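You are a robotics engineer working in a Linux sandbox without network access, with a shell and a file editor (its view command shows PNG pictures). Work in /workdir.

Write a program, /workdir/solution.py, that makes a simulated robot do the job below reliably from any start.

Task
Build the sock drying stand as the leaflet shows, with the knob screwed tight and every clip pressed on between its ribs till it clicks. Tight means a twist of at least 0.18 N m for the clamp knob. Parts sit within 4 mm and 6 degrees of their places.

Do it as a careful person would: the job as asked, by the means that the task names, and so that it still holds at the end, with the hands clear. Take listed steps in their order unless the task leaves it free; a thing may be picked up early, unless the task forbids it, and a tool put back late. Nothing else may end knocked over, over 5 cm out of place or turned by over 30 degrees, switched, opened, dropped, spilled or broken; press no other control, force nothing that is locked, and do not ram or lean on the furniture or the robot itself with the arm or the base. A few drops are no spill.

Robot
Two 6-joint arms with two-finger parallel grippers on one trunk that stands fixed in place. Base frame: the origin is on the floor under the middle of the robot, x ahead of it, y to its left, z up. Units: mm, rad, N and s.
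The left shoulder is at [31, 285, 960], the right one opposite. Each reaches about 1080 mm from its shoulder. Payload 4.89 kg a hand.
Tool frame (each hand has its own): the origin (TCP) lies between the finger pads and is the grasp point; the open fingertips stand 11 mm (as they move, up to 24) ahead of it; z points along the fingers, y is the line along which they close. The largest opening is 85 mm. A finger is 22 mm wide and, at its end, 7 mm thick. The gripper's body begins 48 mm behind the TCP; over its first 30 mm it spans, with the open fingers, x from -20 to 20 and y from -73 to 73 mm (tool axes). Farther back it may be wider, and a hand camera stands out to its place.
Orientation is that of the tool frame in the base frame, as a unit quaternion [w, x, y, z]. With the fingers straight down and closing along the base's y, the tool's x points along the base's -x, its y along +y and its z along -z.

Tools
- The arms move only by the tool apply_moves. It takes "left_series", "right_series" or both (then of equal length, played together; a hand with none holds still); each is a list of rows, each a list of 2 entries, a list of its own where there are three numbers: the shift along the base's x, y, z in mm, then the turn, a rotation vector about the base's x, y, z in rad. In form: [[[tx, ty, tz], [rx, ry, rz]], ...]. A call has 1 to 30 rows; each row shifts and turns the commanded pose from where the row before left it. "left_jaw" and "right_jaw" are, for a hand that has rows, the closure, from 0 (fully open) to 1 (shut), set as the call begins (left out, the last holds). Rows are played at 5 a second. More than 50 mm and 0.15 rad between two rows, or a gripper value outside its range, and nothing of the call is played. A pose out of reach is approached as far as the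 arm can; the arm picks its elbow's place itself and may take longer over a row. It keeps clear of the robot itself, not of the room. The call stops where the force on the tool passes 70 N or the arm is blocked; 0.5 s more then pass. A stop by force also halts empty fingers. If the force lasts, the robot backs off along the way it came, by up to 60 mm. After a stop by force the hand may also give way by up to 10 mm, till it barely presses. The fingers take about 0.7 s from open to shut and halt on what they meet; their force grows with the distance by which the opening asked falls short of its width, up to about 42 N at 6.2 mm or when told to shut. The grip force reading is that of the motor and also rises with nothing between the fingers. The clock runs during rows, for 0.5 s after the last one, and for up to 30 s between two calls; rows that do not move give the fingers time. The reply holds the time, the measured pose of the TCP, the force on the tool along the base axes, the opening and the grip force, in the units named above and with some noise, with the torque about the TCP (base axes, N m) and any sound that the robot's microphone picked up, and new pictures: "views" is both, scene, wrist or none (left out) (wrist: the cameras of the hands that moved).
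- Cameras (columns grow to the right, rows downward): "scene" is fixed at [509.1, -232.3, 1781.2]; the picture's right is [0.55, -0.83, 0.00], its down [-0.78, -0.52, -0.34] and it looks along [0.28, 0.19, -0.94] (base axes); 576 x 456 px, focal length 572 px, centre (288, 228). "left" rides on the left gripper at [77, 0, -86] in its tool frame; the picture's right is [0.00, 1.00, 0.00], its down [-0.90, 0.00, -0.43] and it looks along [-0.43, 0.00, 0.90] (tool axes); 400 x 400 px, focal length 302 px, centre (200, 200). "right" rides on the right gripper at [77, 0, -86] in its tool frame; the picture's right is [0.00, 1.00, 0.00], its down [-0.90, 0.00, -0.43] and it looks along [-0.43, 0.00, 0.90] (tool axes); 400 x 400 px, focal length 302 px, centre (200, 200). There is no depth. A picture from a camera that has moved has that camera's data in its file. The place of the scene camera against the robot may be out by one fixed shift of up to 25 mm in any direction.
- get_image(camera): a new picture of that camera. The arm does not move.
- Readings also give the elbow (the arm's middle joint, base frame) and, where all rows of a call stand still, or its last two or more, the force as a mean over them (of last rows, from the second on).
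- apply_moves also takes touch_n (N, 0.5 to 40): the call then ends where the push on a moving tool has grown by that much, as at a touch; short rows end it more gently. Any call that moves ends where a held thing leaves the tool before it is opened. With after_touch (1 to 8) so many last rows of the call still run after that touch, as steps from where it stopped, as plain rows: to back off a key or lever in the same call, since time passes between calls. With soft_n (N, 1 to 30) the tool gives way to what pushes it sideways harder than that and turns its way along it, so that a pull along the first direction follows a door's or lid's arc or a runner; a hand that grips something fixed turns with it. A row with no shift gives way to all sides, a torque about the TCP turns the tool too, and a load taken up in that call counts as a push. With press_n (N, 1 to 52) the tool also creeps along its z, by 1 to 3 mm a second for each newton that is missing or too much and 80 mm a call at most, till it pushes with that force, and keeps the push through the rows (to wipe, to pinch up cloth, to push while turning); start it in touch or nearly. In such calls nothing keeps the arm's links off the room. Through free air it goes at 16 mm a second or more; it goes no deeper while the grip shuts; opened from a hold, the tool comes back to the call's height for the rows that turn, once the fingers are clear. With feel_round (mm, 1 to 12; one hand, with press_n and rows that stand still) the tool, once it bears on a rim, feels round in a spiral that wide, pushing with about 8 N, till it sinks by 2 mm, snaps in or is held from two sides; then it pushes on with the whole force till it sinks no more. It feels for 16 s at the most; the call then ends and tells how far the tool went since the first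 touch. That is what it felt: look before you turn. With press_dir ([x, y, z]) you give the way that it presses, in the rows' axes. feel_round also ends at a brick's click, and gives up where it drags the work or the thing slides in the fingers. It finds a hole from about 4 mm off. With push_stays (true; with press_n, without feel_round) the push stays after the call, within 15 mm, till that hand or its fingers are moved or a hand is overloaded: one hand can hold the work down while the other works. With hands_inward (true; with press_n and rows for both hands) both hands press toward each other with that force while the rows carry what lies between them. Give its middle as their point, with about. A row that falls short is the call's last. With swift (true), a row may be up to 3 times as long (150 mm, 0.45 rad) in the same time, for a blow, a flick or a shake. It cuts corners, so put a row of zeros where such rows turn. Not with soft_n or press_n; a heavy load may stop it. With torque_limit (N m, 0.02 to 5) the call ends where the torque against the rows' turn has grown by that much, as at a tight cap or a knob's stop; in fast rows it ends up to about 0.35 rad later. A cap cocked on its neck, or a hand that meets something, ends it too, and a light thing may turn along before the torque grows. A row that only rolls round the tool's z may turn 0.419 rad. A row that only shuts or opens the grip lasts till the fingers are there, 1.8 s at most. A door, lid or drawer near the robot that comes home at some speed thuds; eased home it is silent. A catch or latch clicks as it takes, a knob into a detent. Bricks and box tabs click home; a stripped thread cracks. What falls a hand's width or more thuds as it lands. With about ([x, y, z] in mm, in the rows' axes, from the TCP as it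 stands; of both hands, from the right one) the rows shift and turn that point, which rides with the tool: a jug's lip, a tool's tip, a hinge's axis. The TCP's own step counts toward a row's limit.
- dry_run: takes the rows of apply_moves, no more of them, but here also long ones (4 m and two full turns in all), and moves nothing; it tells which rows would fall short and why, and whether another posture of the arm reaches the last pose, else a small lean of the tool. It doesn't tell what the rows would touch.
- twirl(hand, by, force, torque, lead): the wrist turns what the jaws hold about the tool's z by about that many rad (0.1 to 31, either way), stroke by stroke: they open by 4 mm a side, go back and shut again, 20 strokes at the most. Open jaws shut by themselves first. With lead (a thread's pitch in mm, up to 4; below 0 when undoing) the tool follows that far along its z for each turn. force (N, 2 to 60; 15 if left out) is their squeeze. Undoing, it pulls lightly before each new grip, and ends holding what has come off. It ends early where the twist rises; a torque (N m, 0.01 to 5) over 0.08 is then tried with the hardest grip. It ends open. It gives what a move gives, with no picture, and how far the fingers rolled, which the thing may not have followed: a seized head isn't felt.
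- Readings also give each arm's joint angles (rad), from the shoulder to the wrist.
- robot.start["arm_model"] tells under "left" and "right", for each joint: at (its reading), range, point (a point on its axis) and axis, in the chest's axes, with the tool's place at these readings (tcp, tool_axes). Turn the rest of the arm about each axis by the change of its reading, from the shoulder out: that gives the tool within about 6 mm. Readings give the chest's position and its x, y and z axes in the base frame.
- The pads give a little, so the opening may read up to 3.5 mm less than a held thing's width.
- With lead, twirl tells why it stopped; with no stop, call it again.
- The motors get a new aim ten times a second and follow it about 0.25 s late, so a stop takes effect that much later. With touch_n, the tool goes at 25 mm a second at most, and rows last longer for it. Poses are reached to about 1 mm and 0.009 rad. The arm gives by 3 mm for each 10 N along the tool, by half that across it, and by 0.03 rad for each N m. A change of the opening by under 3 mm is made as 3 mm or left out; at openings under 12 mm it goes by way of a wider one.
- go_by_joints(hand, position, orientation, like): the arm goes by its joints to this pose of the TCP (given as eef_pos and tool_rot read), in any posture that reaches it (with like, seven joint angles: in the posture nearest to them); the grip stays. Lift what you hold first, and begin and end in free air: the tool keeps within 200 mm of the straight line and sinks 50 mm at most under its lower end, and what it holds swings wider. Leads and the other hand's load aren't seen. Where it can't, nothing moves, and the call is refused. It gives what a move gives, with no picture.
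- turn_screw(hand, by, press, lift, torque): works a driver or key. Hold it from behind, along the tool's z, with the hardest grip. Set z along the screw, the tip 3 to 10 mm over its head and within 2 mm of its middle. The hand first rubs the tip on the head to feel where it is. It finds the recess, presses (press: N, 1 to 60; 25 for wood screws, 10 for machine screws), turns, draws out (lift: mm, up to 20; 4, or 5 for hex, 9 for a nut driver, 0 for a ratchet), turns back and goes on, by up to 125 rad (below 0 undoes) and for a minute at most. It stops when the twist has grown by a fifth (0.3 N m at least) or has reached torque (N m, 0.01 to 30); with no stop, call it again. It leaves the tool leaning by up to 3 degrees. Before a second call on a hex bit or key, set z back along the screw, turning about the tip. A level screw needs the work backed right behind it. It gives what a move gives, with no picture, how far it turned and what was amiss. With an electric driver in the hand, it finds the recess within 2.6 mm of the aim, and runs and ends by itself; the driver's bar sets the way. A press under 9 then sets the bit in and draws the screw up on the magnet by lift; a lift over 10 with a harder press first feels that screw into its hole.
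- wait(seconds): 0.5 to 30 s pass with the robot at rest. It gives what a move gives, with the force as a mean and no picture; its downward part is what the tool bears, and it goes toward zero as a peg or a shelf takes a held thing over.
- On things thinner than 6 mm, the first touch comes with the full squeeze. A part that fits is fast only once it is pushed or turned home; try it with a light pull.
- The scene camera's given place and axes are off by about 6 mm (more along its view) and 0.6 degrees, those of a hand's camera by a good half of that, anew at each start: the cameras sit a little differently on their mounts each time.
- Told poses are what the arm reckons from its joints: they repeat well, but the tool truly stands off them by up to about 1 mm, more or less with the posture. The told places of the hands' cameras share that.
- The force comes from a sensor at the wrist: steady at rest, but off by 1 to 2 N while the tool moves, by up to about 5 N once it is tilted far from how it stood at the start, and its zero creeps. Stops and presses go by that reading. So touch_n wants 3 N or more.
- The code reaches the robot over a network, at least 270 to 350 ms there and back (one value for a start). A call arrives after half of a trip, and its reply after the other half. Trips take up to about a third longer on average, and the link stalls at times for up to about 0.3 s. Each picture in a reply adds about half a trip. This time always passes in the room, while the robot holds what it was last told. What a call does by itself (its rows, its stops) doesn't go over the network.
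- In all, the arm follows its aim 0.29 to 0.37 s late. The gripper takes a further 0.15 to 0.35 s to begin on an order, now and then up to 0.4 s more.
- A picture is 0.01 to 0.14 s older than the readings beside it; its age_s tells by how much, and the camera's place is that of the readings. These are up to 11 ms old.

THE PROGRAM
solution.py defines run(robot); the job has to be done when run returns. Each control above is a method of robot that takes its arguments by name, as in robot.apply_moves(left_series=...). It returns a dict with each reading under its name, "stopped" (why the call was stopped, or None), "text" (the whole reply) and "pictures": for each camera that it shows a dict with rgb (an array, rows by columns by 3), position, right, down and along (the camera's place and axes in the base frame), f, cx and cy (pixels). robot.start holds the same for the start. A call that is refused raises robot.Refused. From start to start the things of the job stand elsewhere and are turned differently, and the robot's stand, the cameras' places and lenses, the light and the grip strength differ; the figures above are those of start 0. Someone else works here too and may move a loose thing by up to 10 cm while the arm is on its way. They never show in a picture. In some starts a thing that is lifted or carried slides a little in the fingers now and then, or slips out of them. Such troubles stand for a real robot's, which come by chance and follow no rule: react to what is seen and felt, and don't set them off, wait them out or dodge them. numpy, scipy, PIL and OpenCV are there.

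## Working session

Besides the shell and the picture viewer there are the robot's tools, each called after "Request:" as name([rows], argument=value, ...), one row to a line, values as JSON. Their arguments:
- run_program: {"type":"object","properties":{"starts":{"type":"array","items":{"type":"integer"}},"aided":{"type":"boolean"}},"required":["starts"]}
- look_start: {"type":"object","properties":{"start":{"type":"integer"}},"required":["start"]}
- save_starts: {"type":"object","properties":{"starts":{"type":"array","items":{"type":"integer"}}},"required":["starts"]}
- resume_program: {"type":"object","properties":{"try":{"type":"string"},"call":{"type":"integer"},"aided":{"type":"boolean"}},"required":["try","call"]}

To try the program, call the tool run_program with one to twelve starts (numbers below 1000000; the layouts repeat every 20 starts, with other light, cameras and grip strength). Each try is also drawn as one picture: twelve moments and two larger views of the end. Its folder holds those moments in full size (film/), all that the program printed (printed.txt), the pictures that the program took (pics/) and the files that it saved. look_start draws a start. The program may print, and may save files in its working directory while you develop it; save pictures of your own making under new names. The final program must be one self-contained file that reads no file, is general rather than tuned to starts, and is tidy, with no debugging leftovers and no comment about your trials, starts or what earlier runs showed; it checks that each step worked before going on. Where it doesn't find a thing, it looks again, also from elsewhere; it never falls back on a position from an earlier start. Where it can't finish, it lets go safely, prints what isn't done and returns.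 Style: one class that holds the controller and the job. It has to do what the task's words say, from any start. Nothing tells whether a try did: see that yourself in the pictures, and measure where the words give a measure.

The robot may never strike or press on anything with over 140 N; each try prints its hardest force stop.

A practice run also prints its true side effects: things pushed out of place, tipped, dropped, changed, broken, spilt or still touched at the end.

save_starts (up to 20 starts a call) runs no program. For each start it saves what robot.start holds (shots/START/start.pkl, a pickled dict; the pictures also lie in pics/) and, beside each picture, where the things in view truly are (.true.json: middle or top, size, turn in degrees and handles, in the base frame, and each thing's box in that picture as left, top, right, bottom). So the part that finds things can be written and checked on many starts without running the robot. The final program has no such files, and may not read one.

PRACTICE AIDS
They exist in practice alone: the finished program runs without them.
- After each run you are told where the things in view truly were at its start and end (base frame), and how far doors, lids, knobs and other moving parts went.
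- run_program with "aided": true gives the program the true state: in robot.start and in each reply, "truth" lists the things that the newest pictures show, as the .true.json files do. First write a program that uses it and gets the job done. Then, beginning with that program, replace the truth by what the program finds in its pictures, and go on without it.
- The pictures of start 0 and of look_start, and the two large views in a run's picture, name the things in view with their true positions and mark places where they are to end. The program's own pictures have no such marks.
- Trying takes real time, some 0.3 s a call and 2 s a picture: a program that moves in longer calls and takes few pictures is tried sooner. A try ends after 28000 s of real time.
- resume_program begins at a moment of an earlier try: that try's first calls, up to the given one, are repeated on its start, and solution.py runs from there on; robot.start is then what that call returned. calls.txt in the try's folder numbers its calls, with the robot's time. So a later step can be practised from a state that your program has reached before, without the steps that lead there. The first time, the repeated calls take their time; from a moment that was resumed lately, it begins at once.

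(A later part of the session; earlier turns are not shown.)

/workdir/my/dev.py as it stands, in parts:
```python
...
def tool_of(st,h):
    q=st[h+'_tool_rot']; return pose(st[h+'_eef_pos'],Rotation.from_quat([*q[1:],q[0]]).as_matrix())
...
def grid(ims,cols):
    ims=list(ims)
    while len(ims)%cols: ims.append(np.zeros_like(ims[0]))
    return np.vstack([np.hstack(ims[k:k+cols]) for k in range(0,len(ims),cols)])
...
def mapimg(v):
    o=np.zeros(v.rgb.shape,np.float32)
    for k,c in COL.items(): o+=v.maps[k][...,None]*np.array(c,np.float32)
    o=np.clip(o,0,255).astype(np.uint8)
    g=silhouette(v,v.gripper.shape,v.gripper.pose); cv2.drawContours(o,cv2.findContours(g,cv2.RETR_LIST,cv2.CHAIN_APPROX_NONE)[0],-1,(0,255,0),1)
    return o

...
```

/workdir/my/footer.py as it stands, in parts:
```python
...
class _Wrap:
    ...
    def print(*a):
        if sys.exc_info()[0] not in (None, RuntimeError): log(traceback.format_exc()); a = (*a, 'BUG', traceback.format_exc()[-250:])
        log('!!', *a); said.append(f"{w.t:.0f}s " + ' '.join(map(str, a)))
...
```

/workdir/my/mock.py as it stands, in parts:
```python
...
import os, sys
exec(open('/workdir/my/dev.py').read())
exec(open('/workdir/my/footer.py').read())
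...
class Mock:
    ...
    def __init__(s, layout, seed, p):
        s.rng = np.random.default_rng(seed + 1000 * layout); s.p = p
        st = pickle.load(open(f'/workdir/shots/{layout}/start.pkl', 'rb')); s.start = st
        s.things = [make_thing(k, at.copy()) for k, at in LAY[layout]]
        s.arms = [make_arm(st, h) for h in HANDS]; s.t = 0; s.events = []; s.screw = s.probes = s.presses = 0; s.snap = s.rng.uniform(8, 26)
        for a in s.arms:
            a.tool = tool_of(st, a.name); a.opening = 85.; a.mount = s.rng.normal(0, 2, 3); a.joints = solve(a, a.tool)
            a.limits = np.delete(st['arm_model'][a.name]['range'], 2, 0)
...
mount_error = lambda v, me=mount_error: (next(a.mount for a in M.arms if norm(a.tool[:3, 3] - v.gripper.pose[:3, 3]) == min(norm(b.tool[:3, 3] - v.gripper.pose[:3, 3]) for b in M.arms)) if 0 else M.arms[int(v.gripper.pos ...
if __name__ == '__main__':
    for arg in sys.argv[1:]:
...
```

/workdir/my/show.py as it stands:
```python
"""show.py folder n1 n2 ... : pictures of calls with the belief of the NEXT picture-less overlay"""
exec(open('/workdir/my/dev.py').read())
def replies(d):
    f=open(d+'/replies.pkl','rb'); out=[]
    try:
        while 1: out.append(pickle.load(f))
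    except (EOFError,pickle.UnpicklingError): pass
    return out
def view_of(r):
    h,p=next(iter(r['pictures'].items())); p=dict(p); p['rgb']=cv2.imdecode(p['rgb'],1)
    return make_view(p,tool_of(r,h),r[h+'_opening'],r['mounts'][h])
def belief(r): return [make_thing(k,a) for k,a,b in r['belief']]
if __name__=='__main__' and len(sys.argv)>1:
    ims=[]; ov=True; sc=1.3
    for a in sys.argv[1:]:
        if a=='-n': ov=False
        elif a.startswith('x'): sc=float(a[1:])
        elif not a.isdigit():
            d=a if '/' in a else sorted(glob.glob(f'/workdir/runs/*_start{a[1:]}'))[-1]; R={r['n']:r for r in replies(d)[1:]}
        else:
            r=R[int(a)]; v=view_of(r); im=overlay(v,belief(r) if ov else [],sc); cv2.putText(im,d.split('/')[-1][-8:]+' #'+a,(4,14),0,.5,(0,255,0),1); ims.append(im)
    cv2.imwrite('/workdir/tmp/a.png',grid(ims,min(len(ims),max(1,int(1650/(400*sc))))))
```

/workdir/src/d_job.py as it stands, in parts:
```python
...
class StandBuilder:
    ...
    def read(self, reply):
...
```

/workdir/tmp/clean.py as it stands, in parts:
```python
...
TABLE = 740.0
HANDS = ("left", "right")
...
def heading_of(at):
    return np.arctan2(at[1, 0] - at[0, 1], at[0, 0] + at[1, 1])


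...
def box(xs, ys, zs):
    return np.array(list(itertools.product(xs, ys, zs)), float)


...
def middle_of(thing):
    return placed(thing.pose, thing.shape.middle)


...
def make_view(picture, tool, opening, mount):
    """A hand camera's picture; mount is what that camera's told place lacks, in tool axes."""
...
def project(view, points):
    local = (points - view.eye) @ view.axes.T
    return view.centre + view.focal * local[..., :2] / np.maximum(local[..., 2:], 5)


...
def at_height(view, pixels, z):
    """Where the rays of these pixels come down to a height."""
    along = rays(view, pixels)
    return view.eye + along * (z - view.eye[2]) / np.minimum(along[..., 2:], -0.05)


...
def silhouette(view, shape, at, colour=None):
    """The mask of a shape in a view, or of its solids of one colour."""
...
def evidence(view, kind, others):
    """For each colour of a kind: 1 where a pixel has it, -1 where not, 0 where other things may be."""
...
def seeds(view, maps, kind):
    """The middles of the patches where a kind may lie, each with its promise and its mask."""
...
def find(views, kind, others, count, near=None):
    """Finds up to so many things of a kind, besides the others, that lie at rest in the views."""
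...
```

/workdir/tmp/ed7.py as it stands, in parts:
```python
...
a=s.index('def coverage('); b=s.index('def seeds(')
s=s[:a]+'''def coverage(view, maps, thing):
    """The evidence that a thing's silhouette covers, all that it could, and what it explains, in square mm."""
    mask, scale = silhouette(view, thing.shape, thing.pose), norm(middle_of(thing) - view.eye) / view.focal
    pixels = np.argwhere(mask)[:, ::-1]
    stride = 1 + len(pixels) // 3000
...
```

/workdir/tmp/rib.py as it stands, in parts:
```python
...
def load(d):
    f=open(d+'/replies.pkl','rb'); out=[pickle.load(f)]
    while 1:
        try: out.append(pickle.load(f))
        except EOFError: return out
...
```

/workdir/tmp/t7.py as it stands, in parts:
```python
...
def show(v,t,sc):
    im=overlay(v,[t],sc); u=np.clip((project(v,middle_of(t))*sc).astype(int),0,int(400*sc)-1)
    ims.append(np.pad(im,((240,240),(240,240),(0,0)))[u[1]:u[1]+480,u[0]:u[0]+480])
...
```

View /workdir/tmp/a.png

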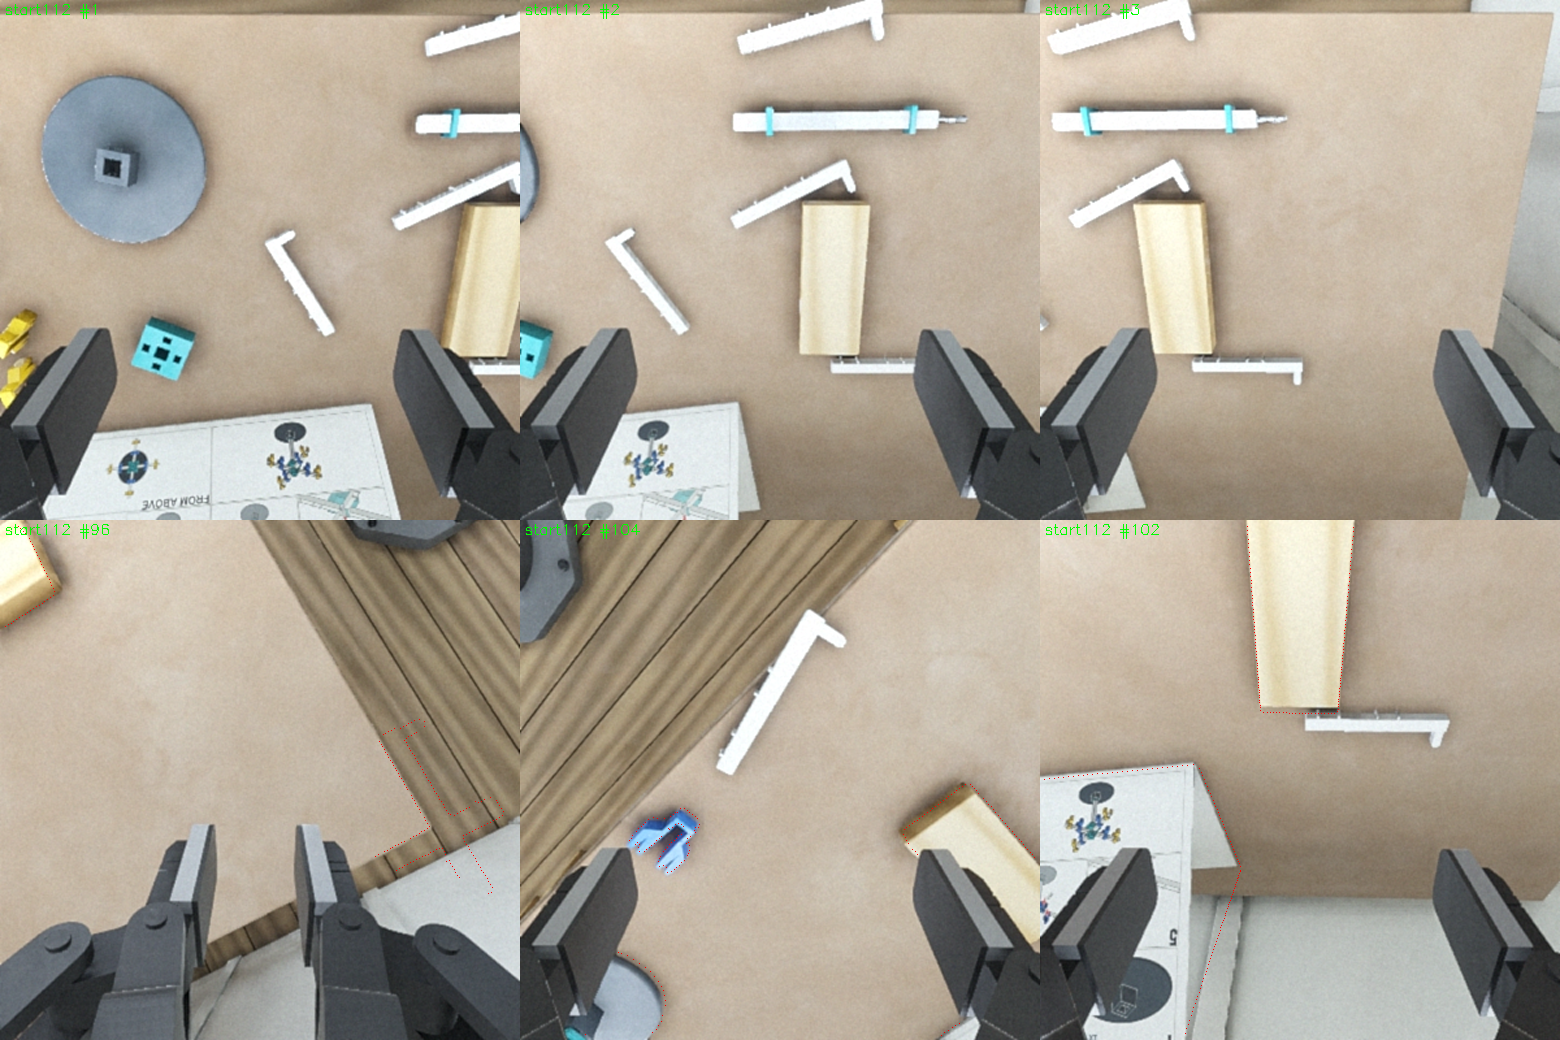

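```bash
cd /workdir && sed -n 14,40p runs/010_start112/log.txt | cut -c1-150; cat my/dev.py | head -60; cat my/tfind.py
```

```text
    #9 t37.4 cpu1.7 r n6 {'views': 'wrist', 'right_jaw': 0.0} p[856.3, -27.8, 953.0] F[1.3, -0.8, -0.9] Tz0.06 o85.2 g0.0  right joints allow a turn a
    #10 t40.5 cpu0.8 r n6 {'views': 'wrist', 'right_jaw': 0.0} p[823.9, 139.2, 946.1] F[1.4, -0.7, -0.6] Tz0.06 o85.2 g0.0  right joints allow a turn 
  restore arm@[823.0, 141.0, 746.0] -> None err[-0.2, -0.7, 0.0] yaw32/32.0 tilt90/90
carry_out plan(blue@[768.0, -221.0, 748.0] up[-1.0, -0.0, -0.0] right w21 dir[0.22, -0.45, -0.87] cost3.3 SETDOWN@[640.0, -371.3, 740.0] hd120.0 up[0.
    #11 t46.5 cpu1.0 r n19 {'views': 'wrist', 'right_jaw': 0.54} p[727.8, -136.2, 831.8] F[2.7, -0.9, 0.0] Tz-0.17 o39.3 g0.1  right joints allow a tu
  refit blue@[768.0, -218.0, 748.0] -> fit(n175 s0.84 w0.74) err[-0.4, 2.0, 0.0] yaw-160/-54.0 tilt90/90
take right blue@[768.0, -218.0, 748.0] .
    #12 t51.0 cpu0.0 r n17 {'touch_n': 4.5} p[742.1, -164.6, 769.3] F[2.6, -1.5, 0.7] Tz-0.14 o39.3 g0.0  right joints allow a turn about the tool's z
    #13 t52.6 cpu0.0 r n1 {'right_jaw': 1.0} p[742.0, -164.6, 769.4] F[2.3, -1.2, 0.7] Tz-0.13 o21.2 g31.5  right joints allow a turn about the tool's
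set_down right [640.0, -371.3, 740.0] hd120.0 up[0.0, 0.0, 1.0] [743.0, -168.9, 841.1] hd116.0 up[0.5, -0.0, -0.87]
    #14 t58.8 cpu0.2 r n25 {'views': 'wrist'} p[651.0, -390.4, 871.4] F[-1.4, 1.3, -1.6] Tz0.0 o21.2 g32.1  right joints allow a turn about the tool's
  see_held blue@[640.0, -371.0, 811.0] -> None err[0.4, 0.4, 1.3] yaw120/-59.0 tilt0/1
    #15 t63.3 cpu0.1 r n17 {'touch_n': 4.5} p[649.8, -389.9, 801.5] F[-1.5, 1.3, -1.3] Tz-0.01 o21.2 g31.6 stopped in row 17 (right hand): the force o
    #16 t64.9 cpu0.0 r n1 {'right_jaw': 0.54} p[649.9, -390.0, 801.5] F[-1.3, 1.3, -2.2] Tz0.01 o39.6 g0.0  right joints allow a turn about the tool's
    #17 t67.7 cpu0.0 r n9 {'views': 'wrist'} p[706.1, -489.2, 867.7] F[-1.1, 1.7, -2.1] Tz0.04 o39.6 g0.0  right joints allow a turn about the tool's 
  refit blue@[639.0, -369.0, 740.0] -> fit(n130 s0.96 w0.95) err[0.3, 2.2, 0.5] yaw120/-60.0 tilt0/0
carry_out plan(blue@[830.0, -238.0, 748.0] up[-1.0, 0.0, -0.0] right w21 dir[-0.0, 0.0, -1.0] cost4.7 SETDOWN@[640.0, 172.2, 748.0] hd90.0 up[-1.0, 0.
    #18 t72.7 cpu0.3 r n18 {'views': 'wrist', 'right_jaw': 0.54} p[852.2, -196.3, 838.9] F[0.0, -0.2, 0.4] Tz0.02 o39.6 g0.1  right joints allow a tur
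  refit blue@[830.0, -235.0, 748.0] -> fit(n193 s0.85 w0.83) err[0.3, 1.3, 0.0] yaw134/-107.0 tilt90/90
take right blue@[830.0, -235.0, 748.0] .
    #19 t77.2 cpu0.0 r n17 {'touch_n': 4.5} p[852.3, -193.7, 766.8] F[-0.1, 0.0, 0.1] Tz0.02 o39.6 g0.1  right joints allow a turn about the tool's z 
    #20 t78.8 cpu0.0 r n1 {'right_jaw': 1.0} p[852.2, -193.7, 766.8] F[-0.3, -0.1, 0.4] Tz0.02 o21.2 g31.2  right joints allow a turn about the tool's
set_down right [640.0, 172.2, 748.0] hd90.0 up[-1.0, 0.0, 0.0] [851.6, -196.1, 838.8] hd-118.1 up[-0.0, 0.0, -1.0]
    #21 t83.0 cpu0.0 r n16 {'views': 'wrist'} p[639.3, 219.3, 838.7] F[0.5, -0.4, -0.2] Tz0.0 o21.2 g32.2  right joints allow a turn about the tool's 
  see_held blue@[640.0, 173.0, 821.0] -> None err[0.8, 1.3, 0.4] yaw-90/-111.0 tilt91/90
    #22 t87.7 cpu0.1 r n18 {'touch_n': 4.5} p[640.0, 218.3, 767.7] F[-0.2, -0.2, 0.7] Tz0.02 o21.2 g31.7 stopped in row 18 (right hand): the force on 
    #23 t89.3 cpu0.0 r n1 {'right_jaw': 0.54} p[640.0, 218.3, 767.8] F[-0.3, -0.1, 0.0] Tz0.0 o39.3 g0.0  right joints allow a turn about the tool's z
import sys,glob,pickle,time
exec(''.join(open(f).read() for f in sorted(glob.glob('/workdir/src/[a-d]_*.py'))))
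def tool_of(st,h):
    q=st[h+'_tool_rot']; return pose(st[h+'_eef_pos'],Rotation.from_quat([*q[1:],q[0]]).as_matrix())
def load(run):
    return pickle.load(open(f'/workdir/runs/{run}/shots.pkl','rb'))
def vw(sh,mount=(0,0,0)):
    h=sh['cam']; return make_view(sh['pic'],tool_of(sh['state'],h),sh['state'][h+'_opening'],np.array(mount,float))
def grid(ims,cols):
    ims=list(ims)
    while len(ims)%cols: ims.append(np.zeros_like(ims[0]))
    return np.vstack([np.hstack(ims[k:k+cols]) for k in range(0,len(ims),cols)])
COL=dict(blue=(255,0,0),teal=(200,200,0),yellow=(0,255,255),white=(255,255,255),grey=(160,60,160),tan=(0,70,160))
def mapimg(v):
    o=np.zeros(v.rgb.shape,np.float32)
    for k,c in COL.items(): o+=v.maps[k][...,None]*np.array(c,np.float32)
    o=np.clip(o,0,255).astype(np.uint8)
    g=silhouette(v,v.gripper.shape,v.gripper.pose); cv2.drawContours(o,cv2.findContours(g,cv2.RETR_LIST,cv2.CHAIN_APPROX_NONE)[0],-1,(0,255,0),1)
    return o

def truth_of(S):
    out={}
    for sh in S:
        T=sh['truth']; T=T['things'] if isinstance(T,dict) else T
        for t in T or []: out[(t['name'],tuple(np.round(np.array(t['centre'])/8)))]=t
    return list(out.values())
def kind_of(t): return t['name'].split()[0] if 'clip' in t['name'] else t['name'].split()[-1]
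def overlay(v,things,scale=2,others=None):
    im=cv2.resize(v.rgb[...,::-1].astype(np.uint8),None,fx=scale,fy=scale,interpolation=cv2.INTER_CUBIC)
    for t in things:
        L=outlines(v,[t],[o for o in (others if others is not None else things+[v.gripper]) if o is not t])
        for p in L.pixels:
            x,y=((p+.5)*scale).astype(int); im[y:y+1+(scale>2),x:x+1+(scale>2)]=(0,0,255)
    return im
def mounts(S):
    M={}
    for h in HANDS:
        r=[mount_error(vw(sh)) for sh in S if sh['cam']==h and sh['state'][h+'_opening']>84][:3]
        if r: M[h]=np.median([x[0] for x in r],0)
    return M
COUNT=dict(foot=1,batten=1,hub=1,pole=1,knob=1,arm=4,blue=4,yellow=4)
def describe(t):
    R=t.pose[:3,:3]; tilt=np.degrees(np.arccos(np.clip(R[2,2],-1,1)))
    return np.degrees(np.arctan2(R[1,0],R[0,0])),tilt
"""tfind.py kind sSTART n ... : search's find on a saved picture"""
exec(open('/workdir/my/show.py').read().split("if __name__")[0])
kind=sys.argv[1]; ims=[]
for a in sys.argv[2:]:
    if not a.isdigit():
        d=sorted(glob.glob(f'/workdir/runs/*_start{a[1:]}'))[-1]; R={r['n']:r for r in replies(d)[1:]}; continue
    r=R[int(a)]; v=view_of(r); B=belief(r)
    for t,(k,_,b) in zip(B,r['belief']): t.base=b or None
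    res=[(t,fit(v,[t],[v.gripper,*without(B,t)],SEEN_BEFORE)) for t in B if t.kind in SEATS and not t.base]
    gone=[t for t,x in res if x.count>40 and x.share<.3]; B=without(B,*gone)
    t0=time.time(); F=find([v],kind,B,1,at_height(v,v.centre,752))
    T=r.get('truth') or []; T=T['things'] if isinstance(T,dict) else T
    for f in F:
        mid=middle_of(f) if kind!='arm' else placed(f.pose,(62,0,-1.5)); c=[t for t in T if kind_of(t)==kind]
        t=min(c,key=lambda t:norm(mid-t['centre'])) if c else None
        print(a,'gone',[g.kind for g in gone],'err',t and (mid-t['centre']).round(1),'tilt',round(describe(f)[1]),t and t['tilt'],'share %.2f'%f.share,'%.1fs'%(time.time()-t0))
    if not F: print(a,'none','gone',[g.kind for g in gone])
    ims.append(overlay(v,F,1.3))
cv2.imwrite('/workdir/tmp/a.png',grid(ims,min(3,len(ims))))
```

```bash
cd /workdir && python my/tfind.py arm s112 104 102 100 122; python - <<'E'
import json,glob,numpy as np
for n in range(20):
    f=glob.glob(f'/workdir/shots/{n}/pics/*scene*.true.json')
    if not f: continue
    T=json.load(open(f[0])); T=T['things'] if isinstance(T,dict) else T
    P=np.array([t['centre'] for t in T]); A=np.array([t['centre'] for t in T if 'stand arm' in t['name']])
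    print(n,len(T),P.min(0)[:2],P.max(0)[:2],'arms',A[:,:2].astype(int).tolist())
E
```

```text
104 none gone []
102 none gone []
100 none gone []
122 none gone []
0 16 [ 674. -435.] [1078.  355.] arms [[799, 325], [799, 145], [1078, 207], [998, 355]]
1 16 [ 672. -475.] [1094.  392.] arms [[1094, 392], [844, 317], [738, 200], [878, 221]]
2 16 [ 639. -367.] [998. 423.] arms [[901, 378], [779, 423], [794, 287], [914, 176]]
3 16 [ 704. -454.] [1027.  431.] arms [[827, 431], [872, 430], [973, 301], [836, 276]]
4 16 [ 653. -390.] [1103.  421.] arms [[653, 408], [819, 421], [881, 196], [1103, 346]]
5 16 [ 629. -469.] [1005.  329.] arms [[629, 255], [866, 329], [780, 172], [963, 164]]
6 16 [ 647. -402.] [1040.  400.] arms [[647, 335], [917, 277], [855, 390], [899, 400]]
7 16 [ 649. -407.] [1033.  434.] arms [[783, 293], [816, 434], [1033, 247], [904, 415]]
8 16 [ 675. -479.] [1043.  420.] arms [[851, 47], [1005, 227], [862, 257], [839, 420]]
9 16 [ 712. -279.] [974. 580.] arms [[716, 362], [712, 580], [889, 317], [940, 352]]
10 16 [ 654. -372.] [1004.  429.] arms [[654, 212], [924, 120], [872, 243], [921, 429]]
11 16 [ 667. -490.] [994. 352.] arms [[725, 125], [842, 112], [994, 189], [989, 352]]
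12 16 [ 622. -399.] [1001.  454.] arms [[875, 176], [995, 454], [622, 350], [780, 335]]
13 16 [ 645. -396.] [1031.  494.] arms [[763, 494], [819, 325], [864, 325], [1018, 336]]
14 16 [ 669. -388.] [1099.  430.] arms [[800, 205], [878, 415], [964, 240], [1099, 283]]
15 16 [ 680. -461.] [1017.  328.] arms [[844, 167], [847, 324], [891, 328], [961, 158]]
16 16 [ 663. -408.] [991. 471.] arms [[773, 372], [663, 471], [984, 345], [923, 161]]
17 16 [ 651. -254.] [1021.  563.] arms [[777, 481], [827, 359], [848, 536], [884, 563]]
18 16 [ 678. -408.] [1019.  381.] arms [[859, 189], [825, 379], [868, 366], [912, 354]]
19 16 [ 661. -409.] [1047.  514.] arms [[803, 514], [850, 266], [893, 378], [938, 378]]
```

```bash
cd /workdir && cat > tmp/dbg.py <<'E'
exec(open('/workdir/my/show.py').read().split("if __name__")[0])
R={r['n']:r for r in replies('runs/010_start112')[1:]}
ims=[]
_j=judge
def judge(*a):
    t=_j(*a); print('  ',middle_of(t).round(),'hd',round(np.degrees(heading_of(t.pose))),'cov',round(t.covered),'share %.2f'%t.share,t.fair); return t
for n in (104,102,2,3):
    r=R[n]; v=view_of(r); B=belief(r)
    m=evidence(v,'arm',B)['white']
    print(n,[(round(p,1),px.round()) for p,px,_ in seeds(v,evidence(v,'arm',B),'arm')])
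    if n>100: find([v],'arm',B,1,at_height(v,v.centre,752))
    ims+= [v.rgb[...,::-1].astype(np.uint8), cv2.cvtColor(((m+1)*127).astype(np.uint8),cv2.COLOR_GRAY2BGR)]
    log=np.log(cv2.GaussianBlur(v.rgb,(0,0),.6)+4); red,blue,light=log[...,0]-log[...,1],log[...,2]-log[...,1],log.mean(2)
    print('  rgb table',np.median(v.rgb.reshape(-1,3),0),'brightest',np.percentile(v.rgb.reshape(-1,3),99.5,axis=0))
cv2.imwrite('tmp/a.png',grid(ims,4))
E
python tmp/dbg.py
```

```text
104 []
  rgb table [187. 175. 158.] brightest [253. 255. 255.]
102 [(np.float64(2.6), array([262., 158.]))]
   [1000.  457.  746.] hd -94 cov 458 share 0.44 False
   [983. 455. 746.] hd 86 cov 340 share 0.42 False
   [983. 455. 746.] hd -95 cov 309 share 0.38 False
   [983. 452. 749.] hd 79 cov 355 share 0.41 False
   [988. 454. 759.] hd -119 cov 382 share 0.41 False
   [973. 455. 758.] hd 69 cov 226 share 0.19 False
   [975. 448. 761.] hd 76 cov 133 share 0.14 False
   [990. 454. 755.] hd -169 cov 435 share 0.41 False
  rgb table [186. 175. 158.] brightest [249. 245. 242.]
2 [(np.float64(2.4), array([242.,  92.])), (np.float64(0.2), array([271., 282.])), (np.float64(-53.8), array([124., 359.]))]
  rgb table [196. 183. 166.] brightest [255. 255. 255.]
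3 [(np.float64(-51.0), array([385.,  36.]))]
  rgb table [199. 185. 168.] brightest [255. 255. 255.]
```

View /workdir/tmp/a.png

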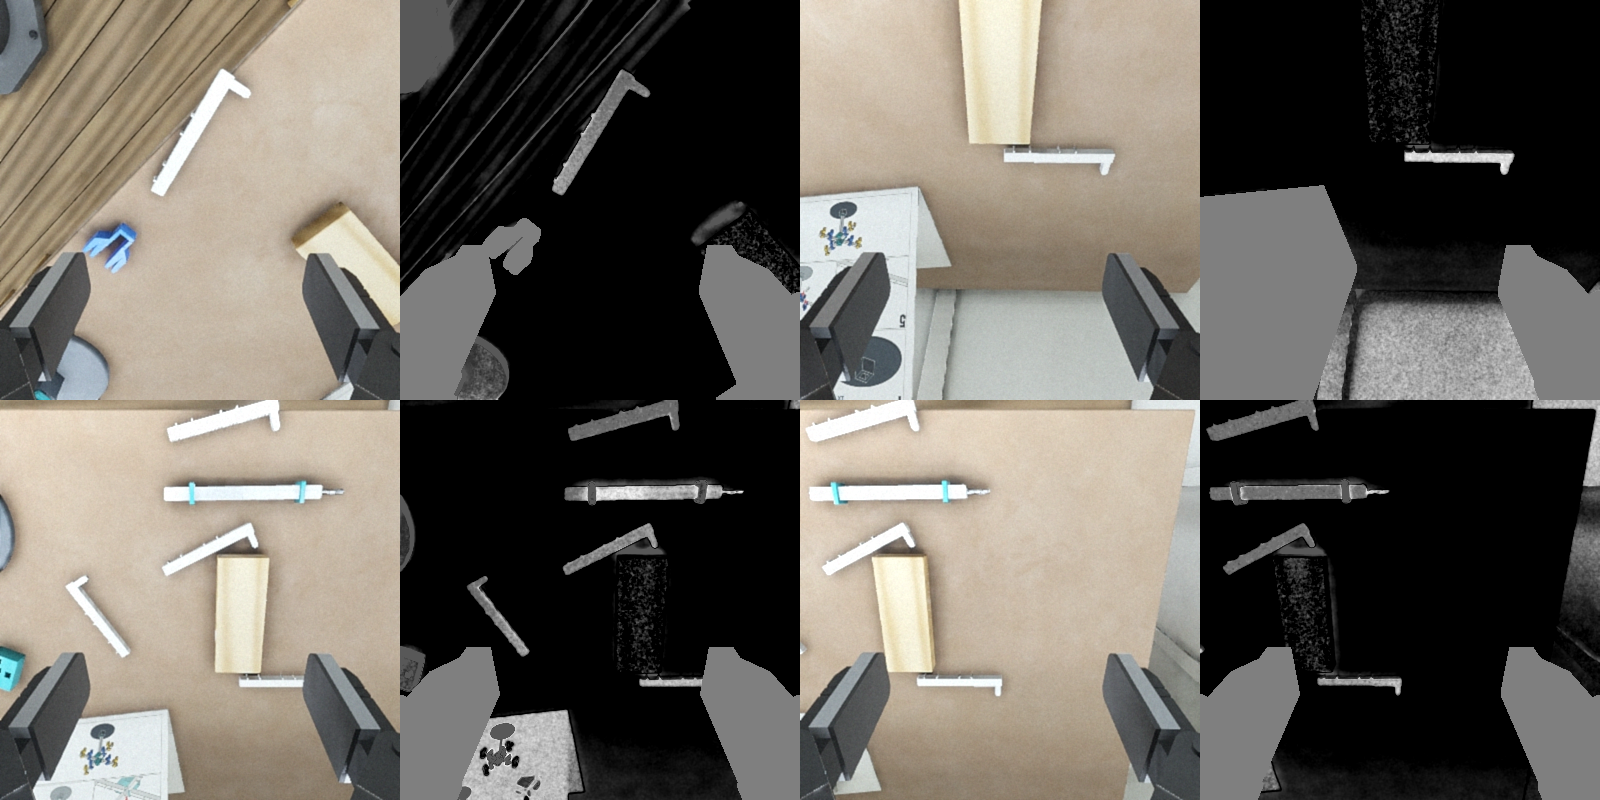

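```bash
cd /workdir && ls shots | tr '\n' ' '; ls shots/0 shots/0/pics; ls my; cat my/cases.py; cat my/score.py
```

```text
0 1 10 11 12 13 14 15 16 17 18 19 2 3 4 5 6 7 8 9 shots/0:
pics
start.pkl

shots/0/pics:
000_left.json
000_left.png
000_left.true.json
000_right.json
000_right.png
000_right.true.json
000_scene.json
000_scene.png
000_scene.true.json
a.png
all.sh
b.png
base.py
cases.py
dev.py
e1.py
e2.py
e3.py
e4.py
e5.py
footer.py
held.py
heldscore.py
hyp.py
hyp2.py
ins.py
layouts.pkl
lg.py
mock.py
mont.py
moves.py
rect.py
s0.png
scenes0.png
scenes1.png
scenes2.png
scenes3.png
score.py
show.py
sub.py
tfind.py
"""cases.py RUN: pictures with the things whose belief agrees with the truth -> tmp/casesRUN.pkl"""
exec(open('/workdir/my/show.py').read().split("if __name__")[0])
def mid(t): return middle_of(t) if t.kind!='arm' else placed(t.pose,(62,0,-1.5))
out=[]
for d in sorted(glob.glob(f'runs/{sys.argv[1]}_*')):
    R=[r for r in replies(d)[1:] if r['pictures']]
    if len(R)<8: continue
    for i,r in enumerate(R):
        T=r.get('truth'); T=T['things'] if isinstance(T,dict) else T
        if not T: continue
        good=[];bad=[]
        for t in T:
            k=kind_of(t)
            c=[(b,bb[2]) for rr in R[i:i+2]+R[6:7] for b,bb in zip(belief(rr),rr['belief']) if b.kind==k and norm(mid(b)-t['centre'])<4.5 and abs(np.degrees(np.arccos(np.clip(b.pose[2,2],-1,1)))-t['tilt'])<4]
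            if c:
                b,base=min(c,key=lambda b:norm(mid(b[0])-t['centre'])); good.append((k,b.pose,base,t))
            else: bad.append(t)
        h=next(iter(r['pictures']))
        rr={k:r[k] for k in ('pictures','n',h+'_eef_pos',h+'_tool_rot',h+'_opening')}; rr['mounts']=R[max(i,7)]['mounts']
        out.append(dict(start=d.split('start')[-1],r=rr,good=good,bad=bad,fixed=[(k,a) for k,a,b in R[max(i,6)]['belief'] if k in('leaflet','batten')]))
pickle.dump(out,open(f'tmp/cases{sys.argv[1]}.pkl','wb')); print(len(out))
"""score.py RUN [find]: share of the fits of things that are truly there; with find, how find() does"""
exec(open('/workdir/my/show.py').read().split("if __name__")[0])
import collections, multiprocessing
def mid(t): return middle_of(t) if t.kind!='arm' else placed(t.pose,(62,0,-1.5))
C=[c for run in sys.argv[1].split(',') for c in pickle.load(open(f'tmp/cases{run}.pkl','rb'))]
def work(j):
    c=C[j]; r=c['r']; v=view_of(r); out=[]
    things=[make_thing(k,a) for k,a,b,t in c['good']]; fixed=[make_thing(k,a) for k,a in c['fixed'] if k=='leaflet' or not any(t.kind==k for t in things)]
    if 'find' in sys.argv:
        if r[next(iter(r['pictures']))+'_opening']<84 or j%2: return out
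        for t in [g[3] for g in c['good']]+c['bad']:
            k=kind_of(t); m=np.array(t['centre'])
            if k not in RESTS or t['foot_top_z'][0]>770 or k=='pole' and t['tilt']<45: continue
            px=project(v,m)
            if abs(px[0]-200)>110 or not 70<px[1]<230 or norm(v.eye-m)>450 or (k in('foot','batten') and r['n']<7): continue
            oth=[x for x in things if norm(mid(x)-m)>6]+[f for f in fixed if f.kind!=k]
            f=[x for x in find([v],k,oth,1,m) if norm(mid(x)-m)<60]
            ok=f and norm(mid(f[0])-m)<6 and abs(np.degrees(np.arccos(np.clip(f[0].pose[2,2],-1,1)))-t['tilt'])<6
            out.append((k,'ok' if ok else 'wrong' if f else 'none',c['start'],r['n'],t['centre'],t['tilt']))
        return out
    for th,(k,a,base,t) in zip(things,c['good']):
        m=middle_of(th)
        if norm(v.eye-m)>300 or np.abs(project(v,m)-v.centre).max()>140: continue
        res=fit(v,[th],[v.gripper]+without(things,th)+fixed,(2,2,1.5,.01,.01,.03))
        where='built' if base else 'held' if t['foot_top_z'][0]>775 else 'lying'
        if res.count>25: out.append((k+' '+where,res.share,res.weakest,c['start'],r['n'],res.count))
    return out
with multiprocessing.Pool(2) as p: O=[o for os_ in p.map(work,range(len(C)),8) for o in os_]
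G=collections.defaultdict(list)
for o in O: G[o[0]].append(o)
for k in sorted(G):
    if 'find' in sys.argv:
        print(k,collections.Counter(o[1] for o in G[k]),[f'{o[2]}#{o[3]}{o[1][0]}' for o in G[k] if o[1]!='ok'][:16])
    else:
        s=np.array([o[1] for o in G[k]]); w=np.array([o[2] for o in G[k]]); low=sorted(G[k],key=lambda o:o[1])[:6]
        print(f'{k:13s} n{len(s):4d} share p2 {np.percentile(s,2):.2f} p10 {np.percentile(s,10):.2f} med {np.median(s):.2f} fail {((s<.6)|(w<.3)).mean():.3f}',' '.join(f'{o[3]}#{o[4]}:{o[1]:.2f}' for o in low))
```

Request:
save_starts(starts=[200,201,202,203,204,205,206,207,208,209,210,211,212,213,214,215,216,217,218,219])

```text
shots/200: start.pkl, pics/000_scene.true.json, pics/000_right.true.json, pics/000_left.true.json
shots/201: start.pkl, pics/000_scene.true.json, pics/000_right.true.json, pics/000_left.true.json
shots/202: start.pkl, pics/000_scene.true.json, pics/000_right.true.json, pics/000_left.true.json
shots/203: start.pkl, pics/000_scene.true.json, pics/000_right.true.json, pics/000_left.true.json
shots/204: start.pkl, pics/000_scene.true.json, pics/000_right.true.json, pics/000_left.true.json
shots/205: start.pkl, pics/000_scene.true.json, pics/000_right.true.json, pics/000_left.true.json
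shots/206: start.pkl, pics/000_scene.true.json, pics/000_right.true.json, pics/000_left.true.json
shots/207: start.pkl, pics/000_scene.true.json, pics/000_right.true.json, pics/000_left.true.json
shots/208: start.pkl, pics/000_scene.true.json, pics/000_right.true.json, pics/000_left.true.json
shots/209: start.pkl, pics/000_scene.true.json, pics/000_right.true.json, pics/000_left.true.json
shots/210: start.pkl, pics/000_scene.true.json, pics/000_right.true.json, pics/000_left.true.json
shots/211: start.pkl, pics/000_scene.true.json, pics/000_right.true.json, pics/000_left.true.json
shots/212: start.pkl, pics/000_scene.true.json, pics/000_right.true.json, pics/000_left.true.json
shots/213: start.pkl, pics/000_scene.true.json, pics/000_right.true.json, pics/000_left.true.json
shots/214: start.pkl, pics/000_scene.true.json, pics/000_right.true.json, pics/000_left.true.json
shots/215: start.pkl, pics/000_scene.true.json, pics/000_right.true.json, pics/000_left.true.json
shots/216: start.pkl, pics/000_scene.true.json, pics/000_right.true.json, pics/000_left.true.json
shots/217: start.pkl, pics/000_scene.true.json, pics/000_right.true.json, pics/000_left.true.json
shots/218: start.pkl, pics/000_scene.true.json, pics/000_right.true.json, pics/000_left.true.json
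shots/219: start.pkl, pics/000_scene.true.json, pics/000_right.true.json, pics/000_left.true.json
```

Request:
save_starts(starts=[220,221,222,223,224,225,226,227,228,229,230,231,232,233,234,235,236,237,238,239])

```text
shots/220: start.pkl, pics/000_scene.true.json, pics/000_right.true.json, pics/000_left.true.json
shots/221: start.pkl, pics/000_scene.true.json, pics/000_right.true.json, pics/000_left.true.json
shots/222: start.pkl, pics/000_scene.true.json, pics/000_right.true.json, pics/000_left.true.json
shots/223: start.pkl, pics/000_scene.true.json, pics/000_right.true.json, pics/000_left.true.json
shots/224: start.pkl, pics/000_scene.true.json, pics/000_right.true.json, pics/000_left.true.json
shots/225: start.pkl, pics/000_scene.true.json, pics/000_right.true.json, pics/000_left.true.json
shots/226: start.pkl, pics/000_scene.true.json, pics/000_right.true.json, pics/000_left.true.json
shots/227: start.pkl, pics/000_scene.true.json, pics/000_right.true.json, pics/000_left.true.json
shots/228: start.pkl, pics/000_scene.true.json, pics/000_right.true.json, pics/000_left.true.json
shots/229: start.pkl, pics/000_scene.true.json, pics/000_right.true.json, pics/000_left.true.json
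shots/230: start.pkl, pics/000_scene.true.json, pics/000_right.true.json, pics/000_left.true.json
shots/231: start.pkl, pics/000_scene.true.json, pics/000_right.true.json, pics/000_left.true.json
shots/232: start.pkl, pics/000_scene.true.json, pics/000_right.true.json, pics/000_left.true.json
shots/233: start.pkl, pics/000_scene.true.json, pics/000_right.true.json, pics/000_left.true.json
shots/234: start.pkl, pics/000_scene.true.json, pics/000_right.true.json, pics/000_left.true.json
shots/235: start.pkl, pics/000_scene.true.json, pics/000_right.true.json, pics/000_left.true.json
shots/236: start.pkl, pics/000_scene.true.json, pics/000_right.true.json, pics/000_left.true.json
shots/237: start.pkl, pics/000_scene.true.json, pics/000_right.true.json, pics/000_left.true.json
shots/238: start.pkl, pics/000_scene.true.json, pics/000_right.true.json, pics/000_left.true.json
shots/239: start.pkl, pics/000_scene.true.json, pics/000_right.true.json, pics/000_left.true.json
```

Request:
save_starts(starts=[240,241,242,243,244,245,246,247,248,249,250,251,252,253,254,255,256,257,258,259])

```text
shots/240: start.pkl, pics/000_scene.true.json, pics/000_right.true.json, pics/000_left.true.json
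shots/241: start.pkl, pics/000_scene.true.json, pics/000_right.true.json, pics/000_left.true.json
shots/242: start.pkl, pics/000_scene.true.json, pics/000_right.true.json, pics/000_left.true.json
shots/243: start.pkl, pics/000_scene.true.json, pics/000_right.true.json, pics/000_left.true.json
shots/244: start.pkl, pics/000_scene.true.json, pics/000_right.true.json, pics/000_left.true.json
shots/245: start.pkl, pics/000_scene.true.json, pics/000_right.true.json, pics/000_left.true.json
shots/246: start.pkl, pics/000_scene.true.json, pics/000_right.true.json, pics/000_left.true.json
shots/247: start.pkl, pics/000_scene.true.json, pics/000_right.true.json, pics/000_left.true.json
shots/248: start.pkl, pics/000_scene.true.json, pics/000_right.true.json, pics/000_left.true.json
shots/249: start.pkl, pics/000_scene.true.json, pics/000_right.true.json, pics/000_left.true.json
shots/250: start.pkl, pics/000_scene.true.json, pics/000_right.true.json, pics/000_left.true.json
shots/251: start.pkl, pics/000_scene.true.json, pics/000_right.true.json, pics/000_left.true.json
shots/252: start.pkl, pics/000_scene.true.json, pics/000_right.true.json, pics/000_left.true.json
shots/253: start.pkl, pics/000_scene.true.json, pics/000_right.true.json, pics/000_left.true.json
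shots/254: start.pkl, pics/000_scene.true.json, pics/000_right.true.json, pics/000_left.true.json
shots/255: start.pkl, pics/000_scene.true.json, pics/000_right.true.json, pics/000_left.true.json
shots/256: start.pkl, pics/000_scene.true.json, pics/000_right.true.json, pics/000_left.true.json
shots/257: start.pkl, pics/000_scene.true.json, pics/000_right.true.json, pics/000_left.true.json
shots/258: start.pkl, pics/000_scene.true.json, pics/000_right.true.json, pics/000_left.true.json
shots/259: start.pkl, pics/000_scene.true.json, pics/000_right.true.json, pics/000_left.true.json
```

Request:
save_starts(starts=[260,261,262,263,264,265,266,267,268,269,270,271,272,273,274,275,276,277,278,279])

```text
shots/260: start.pkl, pics/000_scene.true.json, pics/000_right.true.json, pics/000_left.true.json
shots/261: start.pkl, pics/000_scene.true.json, pics/000_right.true.json, pics/000_left.true.json
shots/262: start.pkl, pics/000_scene.true.json, pics/000_right.true.json, pics/000_left.true.json
shots/263: start.pkl, pics/000_scene.true.json, pics/000_right.true.json, pics/000_left.true.json
shots/264: start.pkl, pics/000_scene.true.json, pics/000_right.true.json, pics/000_left.true.json
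shots/265: start.pkl, pics/000_scene.true.json, pics/000_right.true.json, pics/000_left.true.json
shots/266: start.pkl, pics/000_scene.true.json, pics/000_right.true.json, pics/000_left.true.json
shots/267: start.pkl, pics/000_scene.true.json, pics/000_right.true.json, pics/000_left.true.json
shots/268: start.pkl, pics/000_scene.true.json, pics/000_right.true.json, pics/000_left.true.json
shots/269: start.pkl, pics/000_scene.true.json, pics/000_right.true.json, pics/000_left.true.json
shots/270: start.pkl, pics/000_scene.true.json, pics/000_right.true.json, pics/000_left.true.json
shots/271: start.pkl, pics/000_scene.true.json, pics/000_right.true.json, pics/000_left.true.json
shots/272: start.pkl, pics/000_scene.true.json, pics/000_right.true.json, pics/000_left.true.json
shots/273: start.pkl, pics/000_scene.true.json, pics/000_right.true.json, pics/000_left.true.json
shots/274: start.pkl, pics/000_scene.true.json, pics/000_right.true.json, pics/000_left.true.json
shots/275: start.pkl, pics/000_scene.true.json, pics/000_right.true.json, pics/000_left.true.json
shots/276: start.pkl, pics/000_scene.true.json, pics/000_right.true.json, pics/000_left.true.json
shots/277: start.pkl, pics/000_scene.true.json, pics/000_right.true.json, pics/000_left.true.json
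shots/278: start.pkl, pics/000_scene.true.json, pics/000_right.true.json, pics/000_left.true.json
shots/279: start.pkl, pics/000_scene.true.json, pics/000_right.true.json, pics/000_left.true.json
```

```bash
cd /workdir && cat > my/lights.py <<'E'
"""lights.py: table colour of all saved start pictures; montage of extremes"""
exec(open('/workdir/my/dev.py').read())
import json
def starts():
    for d in sorted(glob.glob('/workdir/shots/*'),key=lambda d:int(d.split('/')[-1])):
        st=pickle.load(open(d+'/start.pkl','rb'))
        for h in HANDS:
            T=json.load(open(f'{d}/pics/000_{h}.true.json')); T=T['things'] if isinstance(T,dict) else T
            yield int(d.split('/')[-1]),h,st,T
if __name__=='__main__':
    rows=[]
    for n,h,st,T in starts():
        v=make_view(st['pictures'][h],tool_of(st,h),85,0*X)
        P=box(np.arange(680,950,10),np.arange(-300,450,10),(TABLE,)); px=project(v,P).round().astype(int)
        g=silhouette(v,v.gripper.shape,v.gripper.pose)
        px=px[(px>2).all(1)&(px<397).all(1)]; px=px[g[px[:,1],px[:,0]]==0]
        rgb=np.median(cv2.GaussianBlur(v.rgb,(0,0),1)[px[:,1],px[:,0]],0); l=np.log(rgb+4)
        rows.append((n,h,l.mean(),l[0]-l[1],l[2]-l[1],v))
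    A=np.array([r[2:5] for r in rows]); print(np.percentile(np.c_[A,A[:,1]-A[:,2]],[0,2,10,50,90,98,100],axis=0).round(2))
    ims=[]
    for key in (lambda r:r[3]-r[4],lambda r:-r[2],lambda r:r[2],lambda r:r[4]-r[3],lambda r:r[3]+r[4],lambda r:-r[3]-r[4]):
        for r in sorted(rows,key=key)[:3]:
            im=cv2.resize(np.hstack([r[5].rgb[...,::-1].astype(np.uint8),mapimg(r[5])]),None,fx=.65,fy=.65); cv2.putText(im,f'{r[0]}{r[1][0]} L{r[2]:.2f} r{r[3]:.2f} b{r[4]:.2f}',(4,14),0,.5,(0,255,0),1); ims.append(im)
    cv2.imwrite('tmp/a.png',grid(ims,3))
E
python my/lights.py
```

```text
[[nan nan nan nan]
 [nan nan nan nan]
 [nan nan nan nan]
 [nan nan nan nan]
 [nan nan nan nan]
 [nan nan nan nan]
 [nan nan nan nan]]
numpy/_core/fromnumeric.py:3860: RuntimeWarning: Mean of empty slice.
  return _methods._mean(a, axis=axis, dtype=dtype,
numpy/_core/_methods.py:136: RuntimeWarning: invalid value encountered in divide
  ret = um.true_divide(
```

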